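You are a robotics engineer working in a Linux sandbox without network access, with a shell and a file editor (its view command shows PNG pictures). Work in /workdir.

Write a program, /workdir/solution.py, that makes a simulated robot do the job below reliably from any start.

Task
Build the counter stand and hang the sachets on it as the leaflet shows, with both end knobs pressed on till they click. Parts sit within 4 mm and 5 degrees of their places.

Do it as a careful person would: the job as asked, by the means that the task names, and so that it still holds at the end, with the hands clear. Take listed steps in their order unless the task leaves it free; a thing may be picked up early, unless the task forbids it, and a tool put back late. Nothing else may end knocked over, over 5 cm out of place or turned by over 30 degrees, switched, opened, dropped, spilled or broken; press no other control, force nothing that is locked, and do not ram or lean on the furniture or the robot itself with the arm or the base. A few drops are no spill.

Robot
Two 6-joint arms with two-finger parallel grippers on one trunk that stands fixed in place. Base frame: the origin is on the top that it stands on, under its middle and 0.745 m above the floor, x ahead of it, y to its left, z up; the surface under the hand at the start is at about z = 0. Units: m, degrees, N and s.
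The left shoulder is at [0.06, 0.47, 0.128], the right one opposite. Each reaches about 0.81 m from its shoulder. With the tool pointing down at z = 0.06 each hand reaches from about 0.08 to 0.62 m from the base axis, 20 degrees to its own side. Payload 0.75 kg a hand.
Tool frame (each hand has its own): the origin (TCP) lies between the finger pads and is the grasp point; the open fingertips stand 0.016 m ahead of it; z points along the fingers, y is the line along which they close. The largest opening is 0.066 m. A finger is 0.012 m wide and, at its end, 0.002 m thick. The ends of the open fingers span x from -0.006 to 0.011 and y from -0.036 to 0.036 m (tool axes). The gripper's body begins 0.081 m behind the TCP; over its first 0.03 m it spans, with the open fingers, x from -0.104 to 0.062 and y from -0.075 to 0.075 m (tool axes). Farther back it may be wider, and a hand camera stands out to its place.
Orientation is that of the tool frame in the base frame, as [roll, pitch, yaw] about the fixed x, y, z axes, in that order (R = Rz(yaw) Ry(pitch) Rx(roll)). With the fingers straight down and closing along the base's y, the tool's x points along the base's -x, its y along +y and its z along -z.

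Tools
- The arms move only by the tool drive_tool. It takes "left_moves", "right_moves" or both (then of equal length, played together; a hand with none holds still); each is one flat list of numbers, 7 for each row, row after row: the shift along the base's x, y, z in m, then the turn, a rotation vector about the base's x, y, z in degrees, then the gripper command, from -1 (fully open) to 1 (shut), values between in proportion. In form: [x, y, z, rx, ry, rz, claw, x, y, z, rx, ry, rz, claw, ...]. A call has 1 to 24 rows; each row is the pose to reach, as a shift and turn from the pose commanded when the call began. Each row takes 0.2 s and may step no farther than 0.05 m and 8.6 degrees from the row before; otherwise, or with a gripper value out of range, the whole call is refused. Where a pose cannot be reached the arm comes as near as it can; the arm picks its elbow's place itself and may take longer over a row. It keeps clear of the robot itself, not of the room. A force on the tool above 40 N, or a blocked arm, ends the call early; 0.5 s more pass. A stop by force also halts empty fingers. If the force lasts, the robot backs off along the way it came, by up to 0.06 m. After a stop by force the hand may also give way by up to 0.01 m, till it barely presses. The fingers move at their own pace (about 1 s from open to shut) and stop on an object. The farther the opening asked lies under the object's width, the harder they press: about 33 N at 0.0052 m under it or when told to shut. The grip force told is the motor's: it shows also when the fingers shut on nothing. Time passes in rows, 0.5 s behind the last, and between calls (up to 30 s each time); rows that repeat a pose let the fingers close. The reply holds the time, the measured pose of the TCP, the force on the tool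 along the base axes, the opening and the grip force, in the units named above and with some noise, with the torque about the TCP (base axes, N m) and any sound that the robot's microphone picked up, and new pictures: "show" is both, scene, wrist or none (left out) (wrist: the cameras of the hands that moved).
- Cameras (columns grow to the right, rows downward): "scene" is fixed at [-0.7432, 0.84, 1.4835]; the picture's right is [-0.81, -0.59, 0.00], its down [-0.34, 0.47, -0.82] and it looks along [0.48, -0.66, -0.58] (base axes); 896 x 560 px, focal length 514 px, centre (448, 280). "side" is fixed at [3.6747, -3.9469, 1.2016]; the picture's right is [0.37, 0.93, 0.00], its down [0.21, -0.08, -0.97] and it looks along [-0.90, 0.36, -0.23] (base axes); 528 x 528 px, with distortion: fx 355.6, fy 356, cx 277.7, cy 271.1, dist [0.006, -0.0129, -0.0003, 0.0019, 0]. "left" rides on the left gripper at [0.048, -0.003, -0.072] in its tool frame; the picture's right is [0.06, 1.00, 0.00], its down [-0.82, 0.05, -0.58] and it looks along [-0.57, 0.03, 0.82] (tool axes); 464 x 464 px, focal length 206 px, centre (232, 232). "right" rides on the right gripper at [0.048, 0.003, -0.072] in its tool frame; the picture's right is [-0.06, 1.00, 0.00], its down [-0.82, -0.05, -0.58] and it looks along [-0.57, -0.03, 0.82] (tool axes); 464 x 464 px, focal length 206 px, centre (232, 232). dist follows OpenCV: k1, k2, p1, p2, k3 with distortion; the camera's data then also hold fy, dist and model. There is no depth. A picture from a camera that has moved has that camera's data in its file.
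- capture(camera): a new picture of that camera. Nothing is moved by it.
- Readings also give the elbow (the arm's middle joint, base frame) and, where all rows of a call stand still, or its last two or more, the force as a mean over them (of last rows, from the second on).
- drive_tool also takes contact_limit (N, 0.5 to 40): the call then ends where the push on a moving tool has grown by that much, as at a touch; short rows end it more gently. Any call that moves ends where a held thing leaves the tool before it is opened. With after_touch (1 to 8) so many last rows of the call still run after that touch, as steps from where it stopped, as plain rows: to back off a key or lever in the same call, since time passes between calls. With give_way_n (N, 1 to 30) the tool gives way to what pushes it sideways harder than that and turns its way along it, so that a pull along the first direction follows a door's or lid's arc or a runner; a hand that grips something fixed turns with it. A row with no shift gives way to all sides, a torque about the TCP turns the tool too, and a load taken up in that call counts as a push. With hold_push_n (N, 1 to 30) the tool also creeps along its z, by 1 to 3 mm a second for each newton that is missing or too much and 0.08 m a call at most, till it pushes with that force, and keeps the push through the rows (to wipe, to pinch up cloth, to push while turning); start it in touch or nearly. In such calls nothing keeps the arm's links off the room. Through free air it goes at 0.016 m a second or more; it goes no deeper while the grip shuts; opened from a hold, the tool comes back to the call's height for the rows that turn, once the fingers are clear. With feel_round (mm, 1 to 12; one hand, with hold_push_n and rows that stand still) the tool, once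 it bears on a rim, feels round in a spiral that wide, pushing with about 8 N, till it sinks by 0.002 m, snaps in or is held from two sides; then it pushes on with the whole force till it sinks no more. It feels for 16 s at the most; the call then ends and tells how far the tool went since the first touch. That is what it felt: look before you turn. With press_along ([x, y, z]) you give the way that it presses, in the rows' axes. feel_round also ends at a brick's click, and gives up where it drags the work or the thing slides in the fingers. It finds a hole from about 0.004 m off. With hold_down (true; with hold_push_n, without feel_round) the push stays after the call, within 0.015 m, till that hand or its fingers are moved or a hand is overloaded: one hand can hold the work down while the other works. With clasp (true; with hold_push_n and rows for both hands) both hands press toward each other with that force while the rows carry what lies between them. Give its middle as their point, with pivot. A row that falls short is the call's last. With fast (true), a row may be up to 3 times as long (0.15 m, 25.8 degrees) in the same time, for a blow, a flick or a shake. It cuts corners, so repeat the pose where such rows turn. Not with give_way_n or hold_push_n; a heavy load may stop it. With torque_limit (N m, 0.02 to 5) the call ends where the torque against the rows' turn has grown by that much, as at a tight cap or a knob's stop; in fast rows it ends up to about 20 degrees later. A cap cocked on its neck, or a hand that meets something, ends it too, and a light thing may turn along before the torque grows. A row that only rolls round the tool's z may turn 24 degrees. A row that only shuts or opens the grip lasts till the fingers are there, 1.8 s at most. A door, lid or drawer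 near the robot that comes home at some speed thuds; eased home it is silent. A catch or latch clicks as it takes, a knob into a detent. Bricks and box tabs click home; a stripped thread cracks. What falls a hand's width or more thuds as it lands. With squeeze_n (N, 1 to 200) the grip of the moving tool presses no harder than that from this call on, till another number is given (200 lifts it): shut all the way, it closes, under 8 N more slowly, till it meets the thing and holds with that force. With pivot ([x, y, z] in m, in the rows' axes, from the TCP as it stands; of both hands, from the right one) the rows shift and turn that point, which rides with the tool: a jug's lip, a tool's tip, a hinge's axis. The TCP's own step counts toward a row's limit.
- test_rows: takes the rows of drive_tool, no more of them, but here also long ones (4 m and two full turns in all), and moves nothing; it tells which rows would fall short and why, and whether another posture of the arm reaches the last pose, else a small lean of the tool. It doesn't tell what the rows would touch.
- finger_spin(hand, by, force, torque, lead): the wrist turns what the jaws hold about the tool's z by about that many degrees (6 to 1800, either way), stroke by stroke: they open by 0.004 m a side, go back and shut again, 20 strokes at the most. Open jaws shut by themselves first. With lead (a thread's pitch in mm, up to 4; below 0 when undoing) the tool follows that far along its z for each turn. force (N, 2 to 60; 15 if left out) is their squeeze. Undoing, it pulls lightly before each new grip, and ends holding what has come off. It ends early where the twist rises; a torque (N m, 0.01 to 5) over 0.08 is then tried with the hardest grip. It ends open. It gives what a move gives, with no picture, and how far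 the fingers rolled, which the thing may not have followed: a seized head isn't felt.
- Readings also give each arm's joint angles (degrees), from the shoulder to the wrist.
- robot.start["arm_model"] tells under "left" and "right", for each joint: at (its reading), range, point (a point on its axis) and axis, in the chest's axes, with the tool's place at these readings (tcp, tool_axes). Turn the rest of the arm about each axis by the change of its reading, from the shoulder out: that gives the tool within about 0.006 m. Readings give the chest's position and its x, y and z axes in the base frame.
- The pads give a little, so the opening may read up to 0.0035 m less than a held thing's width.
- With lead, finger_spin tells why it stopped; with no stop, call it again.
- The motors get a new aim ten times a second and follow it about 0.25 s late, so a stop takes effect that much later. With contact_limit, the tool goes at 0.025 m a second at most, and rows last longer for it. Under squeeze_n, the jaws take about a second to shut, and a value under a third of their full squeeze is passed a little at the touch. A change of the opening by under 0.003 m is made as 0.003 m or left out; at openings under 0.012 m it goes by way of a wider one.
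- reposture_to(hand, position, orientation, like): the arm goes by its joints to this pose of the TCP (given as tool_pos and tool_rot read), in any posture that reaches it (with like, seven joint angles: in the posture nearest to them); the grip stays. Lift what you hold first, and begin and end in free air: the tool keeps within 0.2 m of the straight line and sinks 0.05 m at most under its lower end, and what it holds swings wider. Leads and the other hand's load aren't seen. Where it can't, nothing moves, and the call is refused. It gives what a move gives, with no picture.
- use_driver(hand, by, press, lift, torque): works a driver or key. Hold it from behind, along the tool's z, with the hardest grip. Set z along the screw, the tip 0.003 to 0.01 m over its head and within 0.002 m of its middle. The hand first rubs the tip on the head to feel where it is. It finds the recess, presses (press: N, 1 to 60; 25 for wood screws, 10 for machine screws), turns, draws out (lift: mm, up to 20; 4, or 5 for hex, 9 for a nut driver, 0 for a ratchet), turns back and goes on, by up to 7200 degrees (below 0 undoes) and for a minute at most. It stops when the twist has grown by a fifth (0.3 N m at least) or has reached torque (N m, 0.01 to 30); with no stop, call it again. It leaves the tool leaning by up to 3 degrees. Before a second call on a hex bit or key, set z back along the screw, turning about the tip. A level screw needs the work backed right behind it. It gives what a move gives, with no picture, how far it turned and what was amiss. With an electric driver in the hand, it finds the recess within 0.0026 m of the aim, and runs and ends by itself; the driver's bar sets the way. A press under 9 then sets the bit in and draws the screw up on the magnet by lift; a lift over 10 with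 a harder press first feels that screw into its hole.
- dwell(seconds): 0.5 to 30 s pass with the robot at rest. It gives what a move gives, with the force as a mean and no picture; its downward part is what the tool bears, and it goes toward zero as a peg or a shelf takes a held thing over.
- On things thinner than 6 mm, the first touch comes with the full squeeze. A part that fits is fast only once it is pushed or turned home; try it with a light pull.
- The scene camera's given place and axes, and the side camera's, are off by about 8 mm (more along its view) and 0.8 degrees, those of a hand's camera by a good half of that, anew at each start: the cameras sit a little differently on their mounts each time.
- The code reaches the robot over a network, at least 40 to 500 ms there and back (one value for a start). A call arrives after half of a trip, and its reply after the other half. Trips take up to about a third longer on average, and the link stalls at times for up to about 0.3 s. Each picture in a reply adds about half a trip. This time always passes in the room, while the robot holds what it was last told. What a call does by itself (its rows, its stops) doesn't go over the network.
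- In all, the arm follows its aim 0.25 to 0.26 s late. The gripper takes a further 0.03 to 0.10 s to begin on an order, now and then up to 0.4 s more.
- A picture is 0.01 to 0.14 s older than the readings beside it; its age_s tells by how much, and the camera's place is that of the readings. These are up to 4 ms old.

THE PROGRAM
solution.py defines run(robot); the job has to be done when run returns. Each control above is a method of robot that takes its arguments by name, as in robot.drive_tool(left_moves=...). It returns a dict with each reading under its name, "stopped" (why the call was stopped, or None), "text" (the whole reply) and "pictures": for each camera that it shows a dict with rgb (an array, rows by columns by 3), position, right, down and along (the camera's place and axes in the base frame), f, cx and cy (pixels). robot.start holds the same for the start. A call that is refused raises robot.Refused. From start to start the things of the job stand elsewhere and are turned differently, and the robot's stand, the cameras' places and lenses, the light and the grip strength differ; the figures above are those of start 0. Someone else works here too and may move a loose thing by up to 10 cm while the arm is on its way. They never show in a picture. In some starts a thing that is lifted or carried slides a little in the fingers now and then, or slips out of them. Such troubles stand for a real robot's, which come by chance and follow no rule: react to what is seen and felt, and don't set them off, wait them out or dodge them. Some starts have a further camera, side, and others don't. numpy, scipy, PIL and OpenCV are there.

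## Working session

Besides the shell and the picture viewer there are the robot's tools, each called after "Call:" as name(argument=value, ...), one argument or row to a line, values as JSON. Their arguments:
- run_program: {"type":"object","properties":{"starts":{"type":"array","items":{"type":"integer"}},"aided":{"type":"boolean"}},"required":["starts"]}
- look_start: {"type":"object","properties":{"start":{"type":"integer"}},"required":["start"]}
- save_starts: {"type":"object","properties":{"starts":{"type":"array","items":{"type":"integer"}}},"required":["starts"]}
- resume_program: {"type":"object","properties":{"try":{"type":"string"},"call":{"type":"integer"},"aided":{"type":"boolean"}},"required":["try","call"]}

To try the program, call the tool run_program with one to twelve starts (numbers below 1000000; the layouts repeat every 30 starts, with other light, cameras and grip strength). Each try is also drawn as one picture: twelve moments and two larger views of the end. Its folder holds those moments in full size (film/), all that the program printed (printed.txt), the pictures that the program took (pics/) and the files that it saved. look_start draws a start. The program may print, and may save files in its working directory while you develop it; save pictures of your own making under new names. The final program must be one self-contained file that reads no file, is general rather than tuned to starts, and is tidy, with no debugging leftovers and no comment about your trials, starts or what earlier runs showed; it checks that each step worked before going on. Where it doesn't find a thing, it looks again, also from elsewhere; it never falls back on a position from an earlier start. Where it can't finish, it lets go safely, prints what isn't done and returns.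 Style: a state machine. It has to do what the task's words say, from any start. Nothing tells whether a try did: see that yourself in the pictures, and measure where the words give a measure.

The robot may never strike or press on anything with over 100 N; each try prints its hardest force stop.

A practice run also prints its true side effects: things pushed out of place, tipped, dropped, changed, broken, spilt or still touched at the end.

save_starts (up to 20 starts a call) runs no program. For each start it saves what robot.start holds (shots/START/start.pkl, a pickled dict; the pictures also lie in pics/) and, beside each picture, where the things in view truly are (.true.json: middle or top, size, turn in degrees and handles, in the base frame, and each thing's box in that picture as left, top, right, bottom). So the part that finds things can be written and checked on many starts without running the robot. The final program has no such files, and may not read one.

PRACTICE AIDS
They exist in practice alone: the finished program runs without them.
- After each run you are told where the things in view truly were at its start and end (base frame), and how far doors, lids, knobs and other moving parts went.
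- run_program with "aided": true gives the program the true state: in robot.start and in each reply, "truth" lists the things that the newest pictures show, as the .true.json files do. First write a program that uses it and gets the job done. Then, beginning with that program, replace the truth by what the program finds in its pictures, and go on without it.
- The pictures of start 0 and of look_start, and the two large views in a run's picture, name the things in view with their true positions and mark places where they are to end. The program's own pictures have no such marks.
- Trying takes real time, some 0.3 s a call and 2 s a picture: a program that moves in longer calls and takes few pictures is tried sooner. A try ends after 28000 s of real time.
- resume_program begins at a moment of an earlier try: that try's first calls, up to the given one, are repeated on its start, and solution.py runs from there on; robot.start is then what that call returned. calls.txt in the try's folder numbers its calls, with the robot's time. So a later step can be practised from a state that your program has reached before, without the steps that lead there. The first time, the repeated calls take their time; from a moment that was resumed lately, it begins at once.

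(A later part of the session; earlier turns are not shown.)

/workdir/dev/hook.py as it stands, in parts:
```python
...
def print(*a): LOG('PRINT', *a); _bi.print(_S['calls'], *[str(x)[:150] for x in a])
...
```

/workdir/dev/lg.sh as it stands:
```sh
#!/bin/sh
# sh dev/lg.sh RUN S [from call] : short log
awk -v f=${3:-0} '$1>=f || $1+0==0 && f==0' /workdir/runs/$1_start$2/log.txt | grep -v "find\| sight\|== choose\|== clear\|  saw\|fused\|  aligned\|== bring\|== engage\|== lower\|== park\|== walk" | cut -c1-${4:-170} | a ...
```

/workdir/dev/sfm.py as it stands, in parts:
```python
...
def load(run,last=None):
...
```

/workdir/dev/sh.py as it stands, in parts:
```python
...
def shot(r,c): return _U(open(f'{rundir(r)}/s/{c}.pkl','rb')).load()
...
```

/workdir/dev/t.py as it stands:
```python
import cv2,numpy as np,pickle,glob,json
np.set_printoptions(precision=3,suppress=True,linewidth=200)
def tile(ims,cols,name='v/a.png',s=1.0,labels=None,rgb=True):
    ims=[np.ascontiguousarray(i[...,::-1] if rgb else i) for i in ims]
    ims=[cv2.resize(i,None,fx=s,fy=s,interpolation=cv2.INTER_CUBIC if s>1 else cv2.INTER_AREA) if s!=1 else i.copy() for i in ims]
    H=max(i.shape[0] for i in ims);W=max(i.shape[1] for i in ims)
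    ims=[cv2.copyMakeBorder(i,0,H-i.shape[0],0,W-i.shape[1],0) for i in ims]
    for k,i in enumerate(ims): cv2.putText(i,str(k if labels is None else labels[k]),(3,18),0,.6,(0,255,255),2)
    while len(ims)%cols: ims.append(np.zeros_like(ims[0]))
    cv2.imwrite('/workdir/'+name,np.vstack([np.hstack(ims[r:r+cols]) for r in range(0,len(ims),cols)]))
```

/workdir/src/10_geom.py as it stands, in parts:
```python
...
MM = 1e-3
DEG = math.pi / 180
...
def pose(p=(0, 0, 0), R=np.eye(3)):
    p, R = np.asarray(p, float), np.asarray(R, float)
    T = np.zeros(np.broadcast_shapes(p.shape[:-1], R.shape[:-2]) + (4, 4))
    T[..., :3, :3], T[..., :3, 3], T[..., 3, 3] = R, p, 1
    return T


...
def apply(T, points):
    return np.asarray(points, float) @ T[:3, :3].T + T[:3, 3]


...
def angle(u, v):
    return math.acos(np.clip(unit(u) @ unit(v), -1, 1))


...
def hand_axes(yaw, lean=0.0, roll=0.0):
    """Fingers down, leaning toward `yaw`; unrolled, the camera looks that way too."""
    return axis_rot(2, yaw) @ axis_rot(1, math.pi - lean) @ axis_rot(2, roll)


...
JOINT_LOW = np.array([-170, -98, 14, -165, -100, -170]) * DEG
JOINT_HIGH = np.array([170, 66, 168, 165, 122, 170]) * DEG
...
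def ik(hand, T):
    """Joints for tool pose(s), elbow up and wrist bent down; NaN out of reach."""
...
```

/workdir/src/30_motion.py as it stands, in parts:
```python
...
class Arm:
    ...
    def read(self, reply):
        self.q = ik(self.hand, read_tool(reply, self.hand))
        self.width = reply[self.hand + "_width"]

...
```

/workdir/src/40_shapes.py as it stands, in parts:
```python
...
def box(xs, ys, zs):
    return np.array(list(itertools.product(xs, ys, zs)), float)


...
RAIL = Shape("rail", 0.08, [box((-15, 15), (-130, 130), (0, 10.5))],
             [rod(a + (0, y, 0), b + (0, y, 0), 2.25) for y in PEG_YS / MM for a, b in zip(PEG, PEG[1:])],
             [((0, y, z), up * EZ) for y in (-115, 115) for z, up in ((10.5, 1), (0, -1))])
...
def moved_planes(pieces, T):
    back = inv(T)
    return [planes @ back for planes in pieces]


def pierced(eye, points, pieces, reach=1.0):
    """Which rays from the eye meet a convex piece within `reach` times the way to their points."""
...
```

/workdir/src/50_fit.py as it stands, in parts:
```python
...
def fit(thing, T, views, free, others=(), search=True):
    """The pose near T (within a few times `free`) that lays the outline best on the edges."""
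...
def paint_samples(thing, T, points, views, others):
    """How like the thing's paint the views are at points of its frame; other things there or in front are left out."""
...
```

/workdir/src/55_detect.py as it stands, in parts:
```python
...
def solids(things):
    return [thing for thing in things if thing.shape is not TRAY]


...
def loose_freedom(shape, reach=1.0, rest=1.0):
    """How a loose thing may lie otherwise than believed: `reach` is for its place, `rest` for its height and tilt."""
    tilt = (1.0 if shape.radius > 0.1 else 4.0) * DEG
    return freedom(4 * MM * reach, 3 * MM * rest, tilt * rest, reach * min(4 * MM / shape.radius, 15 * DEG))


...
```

View /workdir/v/a.png

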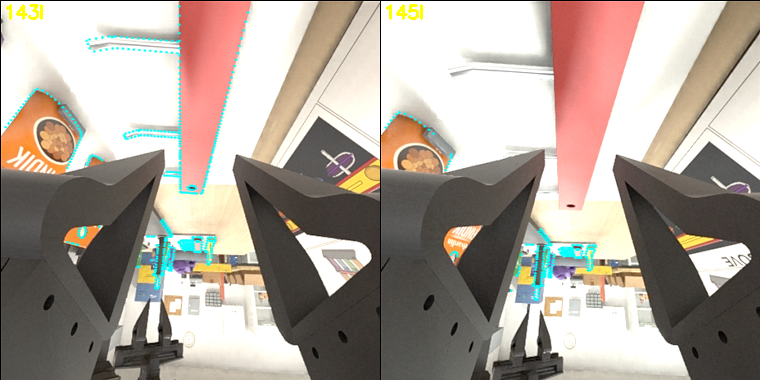

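```bash
cd /workdir && cat dev/sh.py dev/hook.py; sed -n 1,60p dev/dry.py
```

```text
# python dev/sh.py RUN CALL... [-z half-size] [-n no overlay]: overlay shots -> v/a.png
exec(open('/workdir/dev/u.py').read())
class _U(pickle.Unpickler):
    def persistent_load(s,p):
        if p[0]=='shape': return globals()[p[1].upper()]
        return globals()[p[1]] if p[0]=='cls' else None
def rundir(r):
    if '_start' not in r: r=r.replace('_','_start')
    return glob.glob('/workdir/runs/*'+r)[-1]
def shot(r,c): return _U(open(f'{rundir(r)}/s/{c}.pkl','rb')).load()
def ckpt(r,c): return _U(open(f'{rundir(r)}/c/{c}.pkl','rb')).load()
def crop(v,things,around,size,px=380,others=None):
    c,z=v.project(np.array(around)); r=min(size*v.f/max(z,.03),232) if size else 232
    c=np.clip(c,r,463-r); s=px/(2*r); M=np.array([[s,0,px/2-s*c[0]],[0,s,px/2-s*c[1]]])
    im=cv2.warpAffine(np.uint8(255*np.clip(v.rgb*v.gain/255,0,1)**.75),M,(px,px),flags=cv2.INTER_CUBIC)
    for t in things:
        o=outline(t,t.T,v,in_front(v,t,t.T,things if others is None else others),400)
        if o is None: continue
        for p in v.project(o[0])[0]@M[:,:2].T+M[:,2]: cv2.circle(im,tuple(np.int32(np.round(p*8))),5,(0,255,255),-1,cv2.LINE_AA,3)
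    return im
if __name__=='__main__' and sys.argv[0].endswith('sh.py'):
    A=sys.argv[1:]; size=None; plain='-n' in A; A=[a for a in A if a!='-n']
    if '-z' in A: i=A.index('-z'); size=float(A[i+1]); del A[i:i+2]
    ims=[];lab=[]
    for a in A:
        if '_' in a: r=a; continue
        D=shot(r,a)
        for v in D['views']: ims.append(crop(v,[] if plain else [t for t in solids(D['things']) if not t.lost],D['target'],size)); lab.append(a+v.hand[0])
    tile(ims,min(4,len(ims)),labels=lab)
# dev only: logging, overlay shots, checkpoints
import pickle as _pk, time as _tm, traceback as _tb, builtins as _bi
_S = dict(calls=0, t=0.0, shots=0, t0=_tm.time(), views=[])
def _fmt(a):
    if isinstance(a, (list, np.ndarray)) and len(a) and not isinstance(np.ravel(a)[0], str): return '[' + ' '.join('%.1f' % x for x in np.ravel(a)) + ']'
    if isinstance(a, (float, np.floating)): return '%.2f' % a
    return str(a)
def LOG(*a):
    with open('log.txt', 'a') as f: f.write('%d %.0f ' % (_S['calls'], _S['t']) + ' '.join(map(_fmt, a)) + '\n')
def print(*a): LOG('PRINT', *a); _bi.print(_S['calls'], *[str(x)[:150] for x in a])
class _P(_pk.Pickler):
    def persistent_id(s, o):
        if isinstance(o, Shape): return ('shape', o.kind)
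        if isinstance(o, type) and globals().get(o.__name__) is o and o.__module__ == Shape.__module__: return ('cls', o.__name__)
        if isinstance(o, _Rec): return ('robot', 0)
class _U(_pk.Unpickler):
    def persistent_load(s, p):
        if p[0] == 'shape': return globals()[p[1].upper()]
        return globals()[p[1]] if p[0] == 'cls' else _S.get('robot')
def SHOT(job, views, target):
    _S['shots'] += 1; os.makedirs('s', exist_ok=True)
    with open('s/%d.pkl' % _S['calls'], 'wb') as f:
        _P(f).dump(dict(views=views, target=np.array(target), things=_S['job'].bench.things, carry=_S['job'].carry, grips={h: (a.grip, a.held) for h, a in _S['job'].arms.items()}))
class _Rec:
    def __init__(s, robot): s._r = robot; s.Refused = robot.Refused; s.start = robot.start
    def __getattr__(s, n):
        def f(**k):
            r = getattr(s._r, n)(**k); _S['calls'] += 1; _S['t'] = r.get('time', _S['t'])
            extra = [l for l in r['text'].split('\n') if not l.startswith(('time', 'left', 'right', 'chest'))] if n != 'capture' else []
            extra = [l for l in extra if 'stops so far' not in l and 'head pan' not in l]
            if _S.get('forces') and n != 'capture': LOG('F', *[x for h in HANDS for x in (h[0], np.array(r[h + '_contact_force']), r[h + '_width'] / MM)])
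            if extra: LOG('REPLY', n, *extra)
            _S['reply'] = r
            return r
        return f
def _wrap(name):
    f = getattr(Job, name)
    def g(self):
        _S['job'] = self
        if name not in ('choose', 'clear_way') or True:
            os.makedirs('c', exist_ok=True)
            if name != 'survey' and not os.path.exists('c/%d.pkl' % _S['calls']):
                with open('c/%d.pkl' % _S['calls'], 'wb') as o: _P(o).dump((self, name, _S['calls']))
        c = self.carry
        LOG('==', name, *((c.hand, c.thing, c.place or c.goal[:2, 3] / MM, 'lean', round(angle(c.grasp.G[:3, 2], -EZ) / DEG), 'cost', c.cost) if name == 'pick' else ()))
        return f(self)
    setattr(Job, name, g)
for _n in STATES: _wrap(_n)
_learn = Arm.learn
def _l(self, goal):
    with open('err.txt', 'a') as f: f.write('%d %s %s\n' % (_S['calls'], self.hand, ' '.join('%.3f' % x for x in np.r_[self.way, (goal - self.q) / DEG, self.trim[[0, 2]].ravel() / DEG, goal / DEG, (fk(self.hand, self.q) - fk(self.hand, goal))[:3, 3] / MM])))
    _learn(self, goal)
Arm.learn = _l
View.dull = None
def _renew(job):
    new = leaflet(); old = job.places
    for n, o in zip(new, old): n.thing = o.thing
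    if job.carry and job.carry.place: job.carry = job.carry._replace(place=new[old.index(job.carry.place)])
    job.places = new
    class R: start = _pk.load(open('/workdir/shots/0/start.pkl', 'rb')); Refused = KeyError
    fresh = Job(R)
    for a, b in ((job, fresh), (job.bench, fresh.bench), (job.rig, fresh.rig), (job.planner, fresh.planner), *[(job.arms[h], fresh.arms[h]) for h in HANDS], *[(t, Thing(t.shape, t.colour, t.T)) for t in job.bench.things]):
        for k, v in vars(b).items(): vars(a).setdefault(k, v)
Job.MOST_TROUBLES = 7
def run(robot):
    robot = _S['robot'] = _Rec(robot)
    try:
        if RESUME and robot.start['time'] > 0:
            best = min(RESUME.split(','), key=lambda p: sum(np.abs(a.q - ik(h, read_tool(robot.start, h))).sum() for h, a in _U(open(p, 'rb')).load()[0].arms.items())) if ',' in RESUME else RESUME
            job, name, _S['calls'] = _U(open(best, 'rb')).load(); job.troubles = 0; LOG('resumed', best); _renew(job)
            job.run(getattr(job, name))
        else:
            job = Job(robot); job.run(job.survey)
    except Exception:
        LOG('CRASH', _tb.format_exc()); _bi.print('CRASH', _tb.format_exc()[-300:])
    LOG('END real', _tm.time() - _S['t0'], 'cpu', _tm.process_time())
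# kinematic dry run of the planner on cached layouts:  python dev/dry.py [-v] S...
exec(open('/workdir/dev/u.py').read())
VERB='-v' in sys.argv
def fake_job(s):
    m,V,th,D=detected(s)
    class R: start=pickle.load(open('/workdir/shots/0/start.pkl','rb')); Refused=KeyError
    job=Job(R); b=job.bench
    for h,a in job.arms.items(): a.model=m[h]; a.q=survey_joints(h,*SURVEY[-1]); a.adrift=False
    b.things=th; b.where=D['where']; b.fixtures=fixtures(b.where,D['points'][D['err']<.6]); job.rows=0
    def play(commands,**k): job.rows+=len(next(iter(commands.values())))+4
    def follow(rows,free=True,**k):
        play(rows)
        for h,r in rows.items(): job.arms[h].q=r[-1]; job.arms[h].width=job.arms[h].opening if not job.arms[h].held else job.arms[h].width
    job.rig.follow=follow; job.sought=lambda:[]
    return job,V
def lean(T): return angle(T[:3,2],-EZ)/DEG
def dry(s):
    job,V=fake_job(s); state=job.choose; out=[]; t0=time.time(); rig=job.rig; n=0
    try:
      while state!=job.finish:
        n+=1
        if '-f' in sys.argv and job.places[0].thing: break
        if n>90: raise Trouble('endless')
        if state==job.walk:
            foot=job.foot(); p=job.swing; job.swings+=1
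            job.approach(p.hand,.031,shifted(p.path[0]@p.grasp.G,HOVER*EZ),*(p.path@p.grasp.G))
            foot.T=p.path[-1]; job.arms[p.hand].q=job.arms[p.hand].model.joints(shifted(foot.T@p.grasp.G,HOVER*EZ))
            out.append('slide%s(%.1f %d,%d,%d)'%(p.hand[0],p.cost,*foot.T[:2,3]/MM,yaw_of(-foot.T[:3,0])/DEG)); state=job.choose
        elif state==job.pick:
            c=job.carry; a=job.arms[c.hand]; g=c.grasp
            out.append('%s%s%s%s:%.1f'%(c.hand[0].upper(),c.thing.shape.kind[0],'' if c.thing.upright else '_','' if c.place else '>(%d,%d)'%tuple(c.goal[:2,3]*100),c.cost))
            if VERB: print(c.thing,c.place,c.hand,'lean',round(lean(g.G)),'cost %.1f'%c.cost,'%.0fs'%(time.time()-t0))
            job.approach(c.hand,g.opening,shifted(c.stance@g.G,HOVER*EZ),c.stance@g.G)
            a.held,a.grasp,a.grip,a.width=c.thing,g,inv(g.G),g.width; a.opening=0
            if c.place:
                job.sense=lambda *k:None; job.bring()
                if not job.watched: out[-1]+='!W'
                c.place.thing=c.thing
            else: job.approach(c.hand,0,shifted(c.goal,HOVER*EZ)@g.G,c.goal@g.G); c.thing.parked+=1
            c.thing.T=c.goal; a.held=None; a.width=a.opening=g.opening
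            a.q=a.model.joints(shifted(c.goal@g.G,HOVER*c.goal[:3,:3]@g.back)); state=job.choose
        else: state=state()
      [job.rest(h) for h in HANDS]
      if job.vacant(): raise Trouble('undone %s'%job.vacant()[0])
    except Trouble as t: out.append('## '+str(t))
    short=[o for o in out if VERB or '>' in o or '#' in o or '!' in o or 'slide' in o or float(o.split(':')[1])>3.5]
    print(s,'n%d %ds cpu%d'%(len(out),job.rows*.2,time.time()-t0),*short,flush=True)
    return job,V
if "-k" in sys.argv: Planner.foot_path=lambda self,foot: np.array([flat_pose(*foot.T[:2,3],0,yaw_of(foot.T[:3,0]))]*2)
if __name__=="__main__":
    for s in [int(a) for a in sys.argv[1:] if a[0]!="-"]: dry(s)
```

```bash
cd /workdir && cat > /tmp/e1.py <<'E'
exec(open('/workdir/dev/sh.py').read())
for c in (143,145,157,159,170,172):
    D=shot('026_12',c); v=D['views'][0]; t=D['carry'].thing; others=[x for x in solids(D['things']) if not x.lost]
    if t not in others: others.append(t)
    r=fit(t,t.T,[v],loose_freedom(RAIL,.5,.3),others); T=r.T
    twins=[planes for other in others if other.colour == t.colour for planes in moved_planes(other.shape.planes, T if other is t else other.T)]
    for side in (-1,1):
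        within, beyond = (box((-8, 8), side * (130 + np.array(ys)), (3, 6)) * MM for ys in ((-18, -12, -6), (10, 16, 22)))
        p=paint_samples(t,T,within,[v],others); b=1-paint_samples(t,T,beyond[~pierced(v.eye, apply(T, beyond), twins, 9)],[v],others)
        s=apply(T,(0,side*.13,0))-v.eye
        print(c,side,round(angle(s,T[:3,1]*side)/DEG),p.round(1),b.round(1))
E
python /tmp/e1.py
```

```text
143 -1 64 [] []
143 1 29 [1.  1.  1.  1.  1.  1.  0.9 0.8 0.8 0.6 0.5 0.6] [1. 1. 1. 1. 1. 1. 1. 1. 1. 1.]
145 -1 60 [] []
145 1 23 [0.5 0.6 0.5 0.5 0.5 0.5 0.2 0.2 0.2 0.  0.  0. ] [1. 1. 1. 1. 1. 1.]
157 -1 65 [] []
157 1 29 [1.  1.  1.  1.  1.  0.9 0.8 0.7 0.7 0.5 0.5 0.5] [1. 1. 1. 1. 1. 1. 1. 1. 1. 1.]
159 -1 57 [] []
159 1 24 [0.6 0.6 0.6 0.5 0.5 0.6 0.3 0.3 0.3 0.2 0.2 0. ] [1.  0.8 1.  1.  1.  1. ]
170 -1 51 [1. 1. 1. 1. 1. 1. 1. 1. 1. 1. 1. 1.] [1. 1. 1. 1. 1. 1. 1. 1. 1. 1. 1. 1.]
170 1 49 [1.  1.  1.  1.  1.  1.  1.  1.  0.3 1.  1.  1. ] []
172 -1 46 [1. 1. 1. 1. 1. 1. 1. 1. 1. 1. 1. 1.] [1. 1. 1. 1. 1. 1. 1. 1. 1. 1. 1. 1.]
172 1 44 [] []
```

View /workdir/start0/pics/000_scene.png

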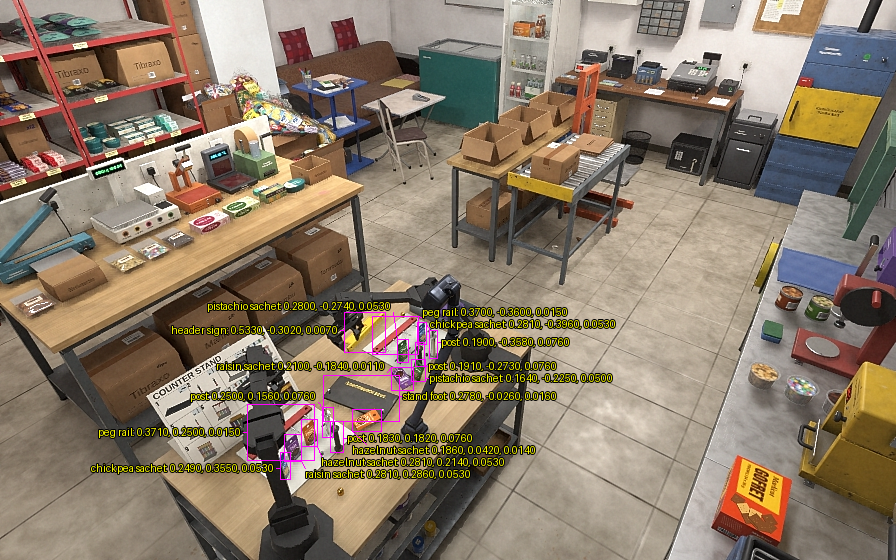

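```bash
cd /workdir && cat > /tmp/e2.py <<'E'
exec(open('/workdir/dev/u.py').read())
st=pickle.load(open('shots/0/start.pkl','rb')); p=st['pictures']['scene']
for px in [(530,349),(440,455),(365,545),(405,281),(160,477)]:
    d=np.array(p['along'])+np.array(p['right'])*(px[0]-p['cx'])/p['f']+np.array(p['down'])*(px[1]-p['cy'])/p['f']
    e=np.array(p['position']); print(px,(e-d*e[2]/d[2]).round(3))
print(JOINT_LOW/DEG,JOINT_HIGH/DEG)
for y in (0.05,0.12,0.2,0.3):
    print(y,[ (x,np.round(ik('left',pose((x,y,0.02),hand_axes(0)))[0]/DEG)) for x in (-0.15,-0.1,-0.05,0,0.05)])
E
python /tmp/e2.py; grep -n "ROBOT_FEET\|GRID_LOW\|GRID_SIZE" src/*.py dev/*.py | cut -c1-150
```

```text
(530, 349) [-0.091 -0.65   0.   ]
(440, 455) [-0.094 -0.012  0.   ]
(365, 545) [-0.099  0.358  0.   ]
(405, 281) [ 0.649 -0.722  0.   ]
(160, 477) [0.591 0.585 0.   ]
[-170.  -98.   14. -165. -100. -170.] [170.  66. 168. 165. 122. 170.]
0.05 [(-0.15, np.float64(-117.0)), (-0.1, np.float64(-111.0)), (-0.05, np.float64(-105.0)), (0, np.float64(-98.0)), (0.05, np.float64(-91.0))]
0.12 [(-0.15, np.float64(-121.0)), (-0.1, np.float64(-115.0)), (-0.05, np.float64(-107.0)), (0, np.float64(-100.0)), (0.05, np.float64(-92.0))]
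0.2 [(-0.15, np.float64(-128.0)), (-0.1, np.float64(-121.0)), (-0.05, np.float64(-112.0)), (0, np.float64(-103.0)), (0.05, np.float64(-92.0))]
0.3 [(-0.15, np.float64(-141.0)), (-0.1, np.float64(-133.0)), (-0.05, np.float64(-123.0)), (0, np.float64(-109.0)), (0.05, np.float64(-93.0))]
src/20_calib.py:130:        pixels = view.project(np.insert(GRID_LOW[:2] + pixels[:, ::-1] * CELL / fine, 2, TRAY_TOP, 1))[0]
src/55_detect.py:6:GRID_LOW, GRID_SIZE = np.array([-0.06, -0.72, 0.003]), np.array([186, 361, 22])
src/55_detect.py:35:    return np.rint((points - GRID_LOW) / (CELL, CELL, LEVEL)).astype(int)
src/55_detect.py:41:    H = K @ np.column_stack([CELL / fine * EY, CELL / fine * EX, np.r_[GRID_LOW[:2], z] - view.eye])
src/55_detect.py:42:    return cv2.warpPerspective(image, H, tuple(fine * GRID_SIZE[1::-1]), flags=flags | cv2.WARP_INVERSE_MAP)
src/55_detect.py:45:SPOTS = GRID_LOW[:2] + CELL * np.moveaxis(np.indices(GRID_SIZE[:2]), 0, -1)       # x and y of each column
src/55_detect.py:46:ROBOT_FEET = ((norm(SPOTS) < 0.05) | (norm(np.abs(SPOTS) - SHOULDER["left"][:2]) < 0.1)
src/55_detect.py:55:        tally = np.zeros((GRID_SIZE[2], GRID_SIZE[0], GRID_SIZE[1], 3), np.int32)      # a byte for each paint
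src/55_detect.py:60:            for level, z in enumerate(GRID_LOW[2] + LEVEL * np.arange(GRID_SIZE[2])):
src/55_detect.py:155:        offsets = cell_of(points @ axis_rot(2, yaw).T + GRID_LOW * (1, 1, 0)) @ steps
src/55_detect.py:209:    cells = np.clip(cell_of(points)[..., :2], 0, GRID_SIZE[:2] - 1)
src/55_detect.py:309:    mask = np.zeros(GRID_SIZE[:2], np.uint8)
src/55_detect.py:311:        corners = (apply(thing.T, thing.shape.corners)[:, :2] - GRID_LOW[:2]) / CELL
src/55_detect.py:318:    bare = (votes.share("wood")[..., 0] > 0.4) | covered(things, CELL) | ROBOT_FEET
src/55_detect.py:321:    return (labels == np.bincount(labels[labels > 0]).argmax()) & ~ROBOT_FEET
src/60_room.py:63:    def __init__(self, arm, clouds, ground=np.full(ROBOT_FEET.shape, -1.0)):
src/65_plan.py:175:        tall = covered([thing for thing in bench.present() if thing.cloud()[:, 2].max() > 0.05]) | ROBOT_FEET
src/70_bench.py:20:    around = ndimage.binary_erosion(~where, iterations=2, border_value=1) & ~ROBOT_FEET
src/70_bench.py:60:        self.where = ~ROBOT_FEET
src/70_bench.py:118:        self.find(views, [thing for thing in self.things if thing.shape in (TRAY, FOOT, RAIL)], ~ROBOT_FEET)
dev/u.py:114:            c=(apply(t.T,p)[:,:2]-GRID_LOW[:2])/CELL*fine
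```

```bash
cd /workdir && for f in runs/02[3-6]_*/log.txt; do awk -v f=$f '/== pick/{p=$0} /== (bring|park|engage|lower|walk|press)/{s=$4} /REPLY.*(left the tool|thud)/{print f, substr(p,1,60), "|", s, "|", substr($0,1,80)}' $f; done; cat src/30_motion.py
```

```text
runs/023_start10/log.txt 73 179 == pick left black post step 2, black post lean 45 co | bring | 85 211 REPLY drive_tool heard: thud stopped in row 9 (left hand): the held thing
runs/023_start10/log.txt 428 719 == pick left red rail step 6, red rail lean 15 cost  | bring | 442 749 REPLY drive_tool heard: thud
runs/023_start10/log.txt 487 831 == pick left red rail step 6, red rail lean 15 cost  | park | 766 1054 REPLY drive_tool stopped in row 6 (left hand): the held thing left the 
runs/023_start9/log.txt 357 488 == pick left orange sachet step 4, orange sachet lea | bring | 369 517 REPLY drive_tool heard: thud stopped in row 15 (left hand): the held thi
runs/024_start11/log.txt 321 606 == pick left chrome post step 5, chrome post lean 15 | lower | 329 622 REPLY drive_tool stopped in row 5 (left hand): the held thing left the t
runs/024_start3/log.txt 98 240 == pick right black post [104.0 -224.0] lean 0 cost 0 | walk | 123 294 REPLY drive_tool stopped in row 20 (left hand): the held thing left the 
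runs/024_start3/log.txt 782 1348 == pick left gold knob step 9, gold knob lean 15 co | press | 820 1416 REPLY drive_tool stopped in row 6 (left hand): the held thing left the 
runs/024_start8/log.txt 29 107 == pick right green sachet [100.0 -216.0] lean 0 cost | walk | 57 170 REPLY drive_tool stopped in row 19 (left hand): the held thing left the t
runs/026_start0/log.txt 339 595 == pick left chrome post step 5, chrome post lean 15 | lower | 347 610 REPLY drive_tool stopped in row 5 (left hand): the held thing left the t
runs/026_start12/log.txt 331 632 == pick left chrome post step 5, chrome post lean 15 | bring | 340 650 REPLY drive_tool heard: thud stopped in row 6 (left hand): the held thin
runs/026_start5/log.txt  | walk | 37 128 REPLY drive_tool stopped in row 15 (right hand): the held thing left the 
runs/026_start5/log.txt 72 204 == pick right green sachet [168.0 -320.0] lean 0 cost | walk | 101 275 REPLY drive_tool stopped in row 14 (left hand): the held thing left the 
runs/026_start5/log.txt 339 676 == pick right purple sachet [132.0 -168.0] lean 55 c | park | 354 711 REPLY drive_tool heard: thud
# ----------------------------------------------------------------------------
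# Motion.  Paths are rows of read joints.  The joints sag and stick, so the
# commands lead the path by what gravity and friction will take away.
# ----------------------------------------------------------------------------
class Trouble(Exception):
    """A step did not come off; the state machine looks again and goes on from what it sees."""


ROW_SHIFT, ROW_TURN, ROWS_PER_CALL = 0.05, 8.6 * DEG, 24
WIDEST = 0.066
FAST, STEADY, SLOW, CREEP = 0.04, 0.02, 0.008, 0.003      # metres a row


def divided(path, step=1.5 * DEG):
    """The same joint path with points no farther apart than `step`."""
    path = np.asarray(path, float)
    parts = [np.linspace(a, b, int(np.abs(b - a).max() / step) + 2)[1:] for a, b in zip(path, path[1:])]
    return np.vstack([path[:1]] + parts)


def strides(hand, path):
    """The tool's shift and turn from each point of a joint path to the next."""
    T = fk(hand, np.asarray(path))
    cos = (np.sum(T[1:, :3, :3] * T[:-1, :3, :3], (1, 2)) - 1) / 2
    return norm(np.diff(T[:, :3, 3], axis=0)), np.arccos(np.clip(cos, -1, 1))


def paced(paths, speed):
    """Joint paths cut into equally many rows that start and end gently."""
    paths = {hand: divided(path) for hand, path in paths.items()}
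    effort = {}
    for hand, path in paths.items():
        shift, turn = strides(hand, path)
        turn = np.maximum(turn, 0.7 * np.abs(np.diff(path, axis=0)).max(1))
        effort[hand] = np.r_[0, np.cumsum(np.maximum(shift / speed, turn / min(7 * DEG, 6 * speed)) + 1e-9)]
    rows = np.arange(math.ceil(max(e[-1] for e in effort.values()) + (1.2 if speed > SLOW else 0))) + 0.5
    share = np.cumsum(np.minimum(np.minimum(rows, rows[::-1]) + 0.3, 1.8 if speed > SLOW else 0.5))
    return {hand: np.column_stack([np.interp(share / share[-1] * effort[hand][-1], effort[hand], joint)
                                   for joint in path.T]) for hand, path in paths.items()}


class Arm:
    """One arm: its model, its latest readings, what it was last told and what it holds."""
    SAG = np.array([0.18, 0.18, 0.155, 0.9, 0.7, 3.0]) * DEG       # per N m
    FRICTION = np.array([0.19, 0.23, 0.14, 0.24, 0.22, 0.24]) * DEG
    FRICTION_PER_LOAD = np.array([0, 0.084, 0.097, 0, 0, 0]) * DEG

    def __init__(self, hand, start):
        self.hand = hand
        self.model = ArmModel(hand, inv(read_tool(start, hand)) @ read_camera(start["pictures"][hand]))
        self.read(start)
        self.opening = self.width
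        self.held = self.grasp = self.grip = None       # the thing in the fingers, how, and its pose in the tool frame
        self.bias = np.eye(4)                   # takes poses on the stand to this arm's own reckoning
        self.trim = np.zeros((3, 6))            # learnt leads for joints that go back, rest and go forth
        self.way = np.zeros(6, int)
        self.command, self.adrift = self.lead(self.q, self.way), True

    def read(self, reply):
        self.q = ik(self.hand, read_tool(reply, self.hand))
        self.width = reply[self.hand + "_width"]

    @property
    def tool(self):
        return self.model.tool(self.q)

    def lead(self, q, way):
        """The command under which joints that move the given ways (-1, 0, 1) come to rest at q."""
        torque = gravity_torque(self.hand, q, self.held.shape.mass if self.held else 0.0)
        friction = self.FRICTION + self.FRICTION_PER_LOAD * np.abs(torque)
        return q - self.SAG * torque + way * friction + self.trim[way + 1, np.arange(6)]

    def commands(self, rows):
        """Commands for the rows of a path, and for coming to rest at its end."""
        reached, commands, self.way = self.q, [], np.zeros(6, int)
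        for q in rows:
            moves = np.abs(q - reached) > 0.04 * DEG
            self.way, reached = np.where(moves, np.sign(q - reached), self.way).astype(int), np.where(moves, q, reached)
            commands.append(self.lead(q, self.way))
        return np.array(commands + commands[-1:] * 2 + [self.lead(rows[-1], 0 * self.way)])

    def learn(self, goal):
        """Trims the leads by what a move through free air has missed its goal."""
        miss = goal - self.q
        self.adrift |= np.abs(miss).max() > 1.5 * DEG
        if np.abs(miss).max() > 3 * DEG:
            return
        lesson = 0.8 * np.clip(miss, -0.6 * DEG, 0.6 * DEG) - 0.6 * np.clip(miss, -0.2 * DEG, 0.2 * DEG)
        for side in (-1, 1):
            self.trim[side + 1] += lesson * np.abs(self.way) * (0.7 + 0.3 * side * self.way)
        self.trim = np.clip(self.trim, -0.6 * DEG, 0.6 * DEG)
        self.trim[1] = (self.trim[0] + self.trim[2]) / 2

    def line(self, *poses):
        """Joint path along straight lines through true tool poses."""
        steps = [poses[0]]
        for a, b in zip(poses, poses[1:]):
            distance, turn = gap(a, b)
            steps += [blend(a, b, s) for s in np.linspace(0, 1, int(max(distance / 0.01, turn / (3 * DEG))) + 2)[1:]]
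        path = self.model.joints(np.array(steps))
        if not np.all((path > JOINT_LOW - 3 * DEG) & (path < JOINT_HIGH + 3 * DEG)):
            raise Trouble("a move of the %s hand is out of reach" % self.hand)
        return path


class Rig:
    """The robot's controls, with both arms' state kept up to date."""

    def __init__(self, robot):
        self.robot = robot
        self.arms = {hand: Arm(hand, robot.start) for hand in HANDS}
        self.clicks, self.bumps = 0, []     # how many were heard; where moves were stopped

    def call(self, name, **arguments):
        try:
            reply = getattr(self.robot, name)(**arguments)
        except self.robot.Refused as refusal:
            raise Trouble("%s was refused: %s" % (name, refusal))
        for hand, arm in self.arms.items():
            if hand + "_tool_pos" in reply:
                arm.read(reply)
        self.clicks += any("snap" in line or "click" in line for line in reply["text"].splitlines() if line.startswith("heard"))
        return reply

    def play(self, commands, show="none", **options):
        """Sends equally long joint commands as rows, in as many calls as they need."""
        commands = {hand: np.vstack([self.arms[hand].command, c]) for hand, c in commands.items()}
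        pieces = np.max([np.maximum(shift / ROW_SHIFT, turn / ROW_TURN) for shift, turn in
                         (strides(hand, c) for hand, c in commands.items())], 0) // 0.97 + 1
        at = np.concatenate([i + np.arange(1, n + 1) / n for i, n in enumerate(pieces)])
        calls = np.array_split(at, math.ceil(len(at) / ROWS_PER_CALL))
        for part in calls:
            moves = {}
            for hand, c in commands.items():
                arm = self.arms[hand]
                rows = np.column_stack([np.interp(part, np.arange(len(c)), joint) for joint in c.T])
                begin, poses = fk(hand, arm.command), fk(hand, rows)
                turns = rotvec(poses[:, :3, :3] @ begin[:3, :3].T) / DEG
                claw = np.full(len(rows), np.clip(1 - 2 * arm.opening / WIDEST, -1, 1))
                moves[hand + "_moves"] = np.column_stack([poses[:, :3, 3] - begin[:3, 3], turns, claw]).ravel().tolist()
                arm.command = rows[-1]
            reply = self.call("drive_tool", **moves, **options, show=show if part is calls[-1] else "none")
            if reply["stopped"]:
                for hand in commands:
                    arm = self.arms[hand]
                    arm.command, arm.adrift = arm.q, True
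                    self.bumps += [] if arm.held else [arm.tool[:3, 3]]
                raise Trouble("the move was stopped: %s" % reply["stopped"])
        return reply

    def follow(self, rows, free=True, **options):
        """Runs paced rows; `free` says that nothing is meant to be touched on the way."""
        reply = self.play({hand: self.arms[hand].commands(r) for hand, r in rows.items()}, **options)
        if free:
            for hand, r in rows.items():
                self.arms[hand].learn(r[-1])
        return reply

    def move(self, hand, *poses, speed=SLOW, free=True):
        """Moves in straight lines through true tool poses."""
        arm = self.arms[hand]
        return self.follow(paced({hand: arm.line(arm.tool, *poses)}, speed), free)

    def settle(self, hand, goal, point, tolerance):
        """Nudges the hand until a point that rides with it (tool frame) is where the goal has it."""
        for _ in range(3):
            if norm(apply(self.arms[hand].tool, point) - apply(goal, point)).max() > tolerance:
                self.move(hand, goal)

    def set_fingers(self, hand, opening, squeeze=200):
        """Opens or shuts the fingers with the arm at rest."""
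        self.arms[hand].opening = opening
        return self.play({hand: [self.arms[hand].command] * 3}, squeeze_n=squeeze)

    def push(self, hand, rest, force):
        """Comes to press with a force (N, base axes) on what the hand touches at the joints `rest`."""
        arm = self.arms[hand]
        torque = push_torque(hand, rest, force)
        way = np.where(np.abs(torque) > 0.3, np.sign(torque), 0).astype(int)
        command = arm.lead(rest, way) + arm.SAG * torque
        return self.play({hand: [arm.command + share * (command - arm.command) for share in (0.3, 0.6, 0.8, 1, 1, 1)]})

    def drag(self, hand, tools, pull, lift):
        """Runs slowly through true tool poses against a load that takes `pull` along the way and `lift` upward."""
        arm = self.arms[hand]
        rows = paced({hand: arm.model.joints(tools)}, 4 * MM)[hand]
        forces = pull * unit(np.gradient(arm.model.tool(rows)[:, :3, 3], axis=0)) + lift * EZ
        commands = arm.commands(rows)
        commands[:len(rows)] += [arm.SAG * push_torque(hand, q, force) for q, force in zip(rows, forces)]
        return self.play({hand: np.vstack([np.linspace(arm.command, commands[0], 4)[1:-1], commands])})

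    def synchronise(self, hand):
        """Commands the present pose outright, so that what the arm was last told is known."""
        arm = self.arms[hand]
        arm.trim[:] = 0
        command = arm.lead(arm.q, 0 * arm.way)
        T = fk(hand, command)
        self.call("reposture_to", hand=hand, position=T[:3, 3].tolist(),
                  orientation=Rotation.from_matrix(T[:3, :3]).as_euler("xyz", degrees=True).tolist())
        arm.command, arm.adrift = command, False
```

```bash
cd /workdir && python - <<'E'
import json,glob
f=glob.glob('shots/0/pics/*scene*.true.json')[0]
d=json.load(open(f))
print(type(d), d.keys() if isinstance(d,dict) else '')
L=d if isinstance(d,list) else d.get('things')
for t in L: print(json.dumps(t)[:330])
E
cat dev/build.sh; ls -d runs/* | tail -30 | tr '\n' ' '; du -sh runs; df -h . | tail -1
```

```text
<class 'dict'> dict_keys(['time_s', 'things'])
{"name": "stand foot", "centre": [0.278, -0.026, 0.016], "size": [0.26, 0.12, 0.032], "yaw": 11.0, "tilt": 0, "foot_top_z": [0.0, 0.032], "box": [323, 375, 399, 421]}
{"name": "post", "centre": [0.183, 0.182, 0.076], "size": [0.03, 0.03, 0.136], "yaw": 104.0, "tilt": 0, "foot_top_z": [0.008, 0.144], "box": [330, 421, 343, 452]}
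{"name": "post", "centre": [0.191, -0.273, 0.076], "size": [0.03, 0.03, 0.136], "yaw": -69.0, "tilt": 0, "foot_top_z": [0.008, 0.144], "box": [415, 342, 424, 366]}
{"name": "peg rail", "centre": [0.371, 0.25, 0.015], "size": [0.26, 0.077, 0.013], "yaw": -90.0, "tilt": 0, "foot_top_z": [0.008, 0.021], "box": [247, 404, 314, 460]}
{"name": "hazelnut sachet", "centre": [0.281, 0.214, 0.053], "size": [0.048, 0.02, 0.09], "yaw": -90.0, "tilt": 0, "foot_top_z": [0.008, 0.098], "box": [301, 419, 317, 446]}
{"name": "pistachio sachet", "centre": [0.164, -0.225, 0.05], "size": [0.048, 0.02, 0.09], "yaw": -8.0, "tilt": 16, "foot_top_z": [0.0, 0.1], "box": [411, 359, 425, 381]}
{"name": "chickpea sachet", "centre": [0.249, 0.355, 0.053], "size": [0.048, 0.02, 0.09], "yaw": 115.0, "tilt": 0, "foot_top_z": [0.008, 0.098], "box": [280, 452, 290, 479]}
{"name": "raisin sachet", "centre": [0.21, -0.184, 0.011], "size": [0.048, 0.02, 0.09], "yaw": -113.0, "tilt": 96, "foot_top_z": [-0.008, 0.029], "box": [391, 367, 413, 390]}
{"name": "post", "centre": [0.25, 0.156, 0.076], "size": [0.03, 0.03, 0.136], "yaw": 87.0, "tilt": 0, "foot_top_z": [0.008, 0.144], "box": [322, 407, 333, 437]}
{"name": "post", "centre": [0.19, -0.358, 0.076], "size": [0.03, 0.03, 0.136], "yaw": 8.0, "tilt": 0, "foot_top_z": [0.008, 0.144], "box": [429, 330, 437, 358]}
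{"name": "peg rail", "centre": [0.37, -0.36, 0.015], "size": [0.26, 0.077, 0.013], "yaw": -90.0, "tilt": 0, "foot_top_z": [0.008, 0.021], "box": [372, 316, 418, 354]}
{"name": "raisin sachet", "centre": [0.281, 0.286, 0.053], "size": [0.048, 0.02, 0.09], "yaw": -90.0, "tilt": 0, "foot_top_z": [0.008, 0.098], "box": [284, 434, 301, 461]}
{"name": "chickpea sachet", "centre": [0.281, -0.396, 0.053], "size": [0.048, 0.02, 0.09], "yaw": -90.0, "tilt": 0, "foot_top_z": [0.008, 0.098], "box": [417, 322, 426, 344]}
{"name": "pistachio sachet", "centre": [0.28, -0.274, 0.053], "size": [0.048, 0.02, 0.09], "yaw": 86.0, "tilt": 0, "foot_top_z": [0.008, 0.098], "box": [397, 339, 408, 362]}
{"name": "hazelnut sachet", "centre": [0.186, 0.042, 0.014], "size": [0.048, 0.02, 0.09], "yaw": -21.0, "tilt": 86, "foot_top_z": [0.0, 0.027], "box": [352, 409, 381, 431]}
{"name": "header sign", "centre": [0.533, -0.302, 0.007], "size": [0.26, 0.022, 0.062], "yaw": -82.0, "tilt": 100, "foot_top_z": [-0.009, 0.023], "box": [344, 312, 385, 352]}
#!/bin/sh
# sh dev/build.sh dev [checkpoint [exp.py]] : src + hook -> solution.py ;  sh dev/build.sh : final
cd /workdir
if [ -n "$1" ]; then
  { echo "import os"; echo "os.environ['OPENBLAS_NUM_THREADS']='1'"; for f in src/*.py $3; do cat $f; echo; echo; done
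    echo "RESUME='$2'"; echo "STATES=[n for n in 'survey choose search clear_way walk pick park bring engage lower press release check hand_over inspect recover finish'.split() if hasattr(Job,n)]"; cat dev/hook.py; } > solution.py
else
  python - <<'P'
import glob
t='\n\n\n'.join(open(f).read().strip('\n') for f in sorted(glob.glob('src/*.py')))+'\n'
open('solution.py','w').write(''.join(l for l in t.splitlines(True) if not l.rstrip().endswith('#dev')))
P
fi
python -m py_compile solution.py && wc -l solution.py
runs/016_start1 runs/017_start1 runs/018_start1 runs/018_start24 runs/018_start9 runs/019_start1 runs/019_start24 runs/019_start9 runs/020_start1 runs/021_start1 runs/022_start1 runs/023_start1 runs/023_start10 runs/023_start17 runs/023_start19 runs/023_start24 runs/023_start9 runs/024_start11 runs/024_start3 runs/024_start4 runs/024_start6 runs/024_start7 runs/024_start8 runs/025_start7 runs/026_start0 runs/026_start12 runs/026_start2 runs/026_start27 runs/026_start5 runs/026_start6 9.6G	runs
/dev/vda        252G   12G   70G  15% /
```

```bash
cd /workdir && sh dev/lg.sh 026 2 350 330 | head -24; echo; sh dev/lg.sh 026 27 340 300 | grep -v "== release\|== recover" | head -60
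```

```text
 p [-0.4 -0.5 -1.5] 0.18; p [-0.7 -1.5 0.1] 0.04; 360 entry [5.9 -3.7 0.5] 0.22; p [1.7 -1.2 0.3] 0.59; 369 entry [3.1 -3.5 -0.0] 0.56; 374 home [23.5 -8.3 -2.1] 2.99; 377 home [25.1 -8.1 -2.1] 1.40; 380 home [25.1 -8.4 -2.1] 1.34;
380 666 PRINT Trouble: the blue sachet does not go home
380 666 == recover p [0.7 -0.3 -0.5] 0.06; 397 entry [1.7 -2.2 0.7] 0.80; 402 home [28.8 -4.6 -2.7] 1.07; 405 home [29.1 -5.0 -2.7] 1.17; 408 home [28.5 -7.6 -3.3] 1.40;
408 708 PRINT Trouble: the blue sachet does not go home
408 708 == recover
414 722 parked at [104.3 -109.6 -2.8]
417 726 == pick right blue sachet step 4, blue sachet lean 0 cost 0.93 423 grip 1.50 3.00 [-0.3 -0.0 0.3]; p [0.8 1.7 -0.8] 0.33; p [-0.2 -1.2 0.4] 0.09; 443 entry [-0.2 -1.3 -0.1] 0.45; 446 home [-1.7 -0.7 0.7] 0.37; 449 home [-1.4 -0.2 1.1] 0.33; 452 home [-0.2 -1.2 0.8] 0.82;
452 771 == release
454 776 == check 456 left [-0.5 -0.3 0.2] 1.25;
456 776 == pick right purple sachet step 4, purple sachet lean 0 cost 0.91
459 784 PRINT Trouble: the purple sachet is not where it was
459 784 == recover
459 784 == search
468 808 == pick right purple sachet step 4, purple sachet lean 0 cost 0.90 474 grip 1.50 3.00 [0.5 -0.3 -0.7]; p [1.5 -1.7 1.1] 0.59; p [0.4 -0.4 0.4] 0.47; 492 entry [0.3 -0.8 -0.0] 0.27; 495 home [1.7 -1.2 -1.0] 0.36; 498 home [-0.3 -1.2 0.1] 0.32;
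498 858 == release
500 863 == check 502 left [-0.5 -0.5 0.6] 1.05;
502 863 == inspect
506 871 inspect step 4, orange sachet True [-0.9 -1.7 -0.3] 1.74
506 871 inspect step 4, green sachet True [2.4 -0.8 1.1] 1.87
509 877 inspect step 4, blue sachet True [-0.5 0.5 0.9] 1.86
509 877 inspect step 4, purple sachet True [-1.0 -1.0 0.7] 1.77
509 877 == pick left chrome post step 5, chrome post lean 15 cost 0.10 516 grip 8.70 9.00 [0.3 -0.2 -0.8]; p [-0.5 0.4 -0.5] 0.11; 530 entry [0.2 -1.0 -1.8] 0.42; 533 home [-0.4 0.1 1.7] 0.11;
533 914 == release
535 919 == check 537 left [-0.0 0.1 1.9] 0.29;


341 589 parked at [116.6 30.0 0.6]
344 593 == pick left blue sachet step 4, blue sachet lean 0 cost 0.87 351 grip 1.50 3.00 [-0.4 -0.0 0.9]; p [-0.1 -0.7 0.5] 0.11; 366 entry [1.7 -1.4 -0.4] 0.26;
373 635 PRINT Trouble: the blue sachet is not seen in the hand
406 687 == check 408 left [-3.8 -0.3 -0.3] 1.72;
410 687 PRINT Trouble: the blue sachet does not sit in its place
410 687 == pick left blue sachet step 4, blue sachet lean 0 cost 4.18 420 grip 1.50 3.00 [-1.2 -0.8 0.9]; p [-1.8 -2.5 1.7] 0.35; p [-0.7 -0.0 -0.6] 0.57; 438 entry [-1.2 1.1 0.5] 1.25; 441 home [-2.1 -1.5 -0.8] 0.72; 444 home [-2.2 -0.0 -1.3] 0.14; 447 home [0.9 -0.6 -1.1] 0.41;
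449 756 == check 451 left [0.1 -0.1 -0.1] 1.54;
451 756 == pick right purple sachet step 4, purple sachet lean 0 cost 0.81 458 grip 1.50 3.00 [0.8 -0.2 0.1]; p [0.4 -0.3 1.9] 0.11; p [-0.2 -0.1 -0.4] 0.26; 477 entry [0.0 0.6 -0.6] 0.31; 480 home [-0.4 0.3 -1.0] 0.32;
482 810 == check 484 left [-0.5 0.3 -0.0] 2.64;
484 810 == pick left orange sachet [96.0 140.0] lean 55 cost 3.36 494 grip 41.20 44.00 [-0.2 0.1 0.8];
502 857 parked at [97.4 139.0 -2.2]
505 862 == pick left orange sachet step 4, orange sachet lean 0 cost 0.98 512 grip 1.50 3.00 [-0.3 -0.7 0.5]; p [-0.0 -0.3 0.1] 0.22; 527 entry [0.3 -0.5 0.6] 0.16; 530 home [-0.6 0.1 0.1] 0.22;
532 909 == check 534 left [-1.2 -0.4 0.5] 0.98;
534 909 == inspect
537 915 inspect step 4, orange sachet True [-1.4 0.8 0.6] 1.51
537 915 inspect step 4, green sachet True [-0.2 -2.3 -0.2] 13.60
537 915 PRINT The green sachet is not in its place any more.
541 923 inspect step 4, blue sachet True [0.6 -0.0 0.9] 1.62
541 923 inspect step 4, purple sachet True [0.9 0.2 -1.0] 2.40
541 923 == pick left green sachet step 4, green sachet lean 0 cost 1.23 547 grip 1.50 3.00 [0.5 0.5 0.7]; p [-0.2 -1.2 -0.8] 0.16; 561 entry [-0.3 -0.2 -0.2] 0.20; 564 home [0.2 -1.0 0.1] 0.45;
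566 963 == check 568 left [-0.3 1.4 0.6] 3.27;
568 963 == inspect
571 968 inspect step 4, orange sachet True [-0.8 1.0 0.6] 1.60
571 968 inspect step 4, green sachet True [0.2 3.0 0.6] 5.16
571 968 PRINT The green sachet is not in its place any more.
574 973 inspect step 4, blue sachet True [0.9 -0.5 1.4] 1.31
574 973 inspect step 4, purple sachet True [0.6 -0.4 0.1] 2.52
574 973 == pick right green sachet step 4, green sachet lean 12 cost 1.99 584 grip 1.50 3.00 [-0.2 0.8 1.8]; p [-0.7 0.6 -0.1] 0.28; 599 entry [-0.1 -0.2 -1.6] 0.64; 602 home [0.2 0.4 0.6] 0.57;
604 1030 == check 606 left [-1.0 0.7 0.8] 1.22;
606 1030 == inspect
609 1034 inspect step 4, orange sachet True [-1.6 -0.5 0.9] 0.82
609 1034 inspect step 4, green sachet True [1.0 -1.7 0.5] 3.21
612 1040 inspect step 4, blue sachet True [0.5 1.3 0.1] 2.52
612 1040 inspect step 4, purple sachet True [0.6 1.2 -1.2] 1.82
612 1040 == pick right chrome post step 5, chrome post lean 15 cost 0.10 618 grip 8.70 9.00 [0.3 0.4 0.6]; p [1.1 0.4 -1.3] 0.21; p [0.4 0.2 -1.4] 0.10; 635 entry [0.2 -0.3 8.2] 1.11; p [-0.8 -0.3 0.6] 0.12; 644 entry [-0.9 -0.1 2.0] 0.54; 647 home [-0.4 0.2 2.6] 0.30;
649 1092 == check 651 left [0.1 -0.1 2.5] 0.56;
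651 1092 == pick left chrome post step 5, chrome post lean 0 cost 0.10 657 grip 9.00 9.00 [0.4 -0.7 0.5]; p [1.6 0.4 -0.2] 0.21; p [0.2 1.1 -0.0] 0.09; p [-0.1 1.0 0.8] 0.09; 677 entry [-0.1 0.2 0.6] 0.04; 680 home [-0.2 0.2 0.8] 0.27;
682 1138 == check 684 left [-0.8 -0.2 0.6] 0.21;
684 1138 == pick right yellow header [420.0 40.0] lean 15 cost 1.96 692 grip 3.10 3.00 [-0.1 0.1 0.5];
699 1175 parked at [419.5 40.9 3.1]
702 1180 == pick right red rail step 6, red rail lean 28 cost 0.53 710 grip 29.50 30.00 [-0.1 0.5 0.8]; p [0.3 -0.4 -5.9 -0.7 -0.4 -4.3] 0.47; p [-1.0 -0.9 -4.4 0.2 -0.9 -4.4] 0.29; p [0.4 0.1 -1.0 -0.7 0.1 -0.0] 0.30; 732 entry [-0.0 0.4 -2.7 -0.8 0.4 -2.5] 0.21; 735 entry [-0.4 -0.2 -2.5 -0.4 -0.2 -1.9] 0.25; 738 home [-1.1 -0.8 -0.5 0.3 -0.8 -0.9] 0.14;
740 1234 == check 742 left [-0.2 -0.2 -0.4 1.4 -0.3 -2.1] 0.66;
742 1234 == pick right orange sachet step 7, orange sachet lean 12 cost 1.38 749 grip 1.50 3.00 [-0.3 0.8 -0.3]; p [-0.4 0.7 1.9] 0.19; p [-0.8 0.2 -1.7] 0.31; p [-0.6 0.1 1.5] 0.37; 769 entry [0.3 -0.5 -1.2] 0.24; 772 home [0.8 0.8 3.0] 0.39;
774 1284 == check 776 left [1.5 2.5 4.2] 5.15;
778 1284 == pick right green sachet step 7, green sachet lean 12 cost 1.37 786 grip 1.20 3.00 [-0.2 -0.0 -0.0]; p [0.5 -0.2 0.5] 0.19; 802 entry [0.1 -0.0 -2.2] 0.61; 805 home [-0.1 0.9 1.1] 0.71;
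807 1337 == check 809 left [1.0 -0.8 2.6] 5.02;
811 1337 PRINT Trouble: the green sachet does not sit in its place
811 1337 == pick left green sachet step 7, green sachet lean 12 cost 1.37 820 grip 1.50 3.00 [0.2 0.0 0.3]; p [-0.0 -1.4 1.3] 0.39; p [0.4 0.6 0.6] 0.55; 837 entry [1.1 -0.1 0.5] 0.29; 840 home [-0.1 -0.3 1.4] 0.97;
842 1392 == check 844 left [-1.8 0.4 -0.4] 0.53;
844 1392 == pick left blue sachet step 7, blue sachet lean 0 cost 1.22 851 grip 1.50 3.00 [-0.0 -0.3 -0.9]; p [1.1 0.2 -0.7] 0.20; 866 entry [0.2 -0.7 0.6] 0.27; 869 home [0.4 -0.9 3.0] 0.34;
871 1436 == check 873 left [0.5 0.1 2.1] 2.07;
873 1436 == pick left purple sachet [108.0 176.0] lean 70 cost 7.33 880 grip 41.80 44.00 [-0.1 -0.9 0.6];
887 1499 parked at [109.2 176.4 -2.0]
890 1504 == pick left purple sachet step 7, purple sachet lean 0 cost 1.12 898 grip 1.50 3.00 [0.6 -1.2 0.3]; p [0.5 -0.1 -0.2] 0.47; 913 entry [1.1 -0.4 -0.4] 0.11; 916 home [0.9 0.4 -0.6] 0.45;
918 1554 == check 920 left [0.6 -0.5 -0.6] 1.37;
920 1554 == inspect
923 1560 inspect step 7, purple sachet True [-0.3 0.8 -0.6] 1.03
923 1560 inspect step 7, blue sachet True [0.7 -3.3 2.5] 5.34
923 1560 PRINT The blue sachet is not in its place any more.
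```

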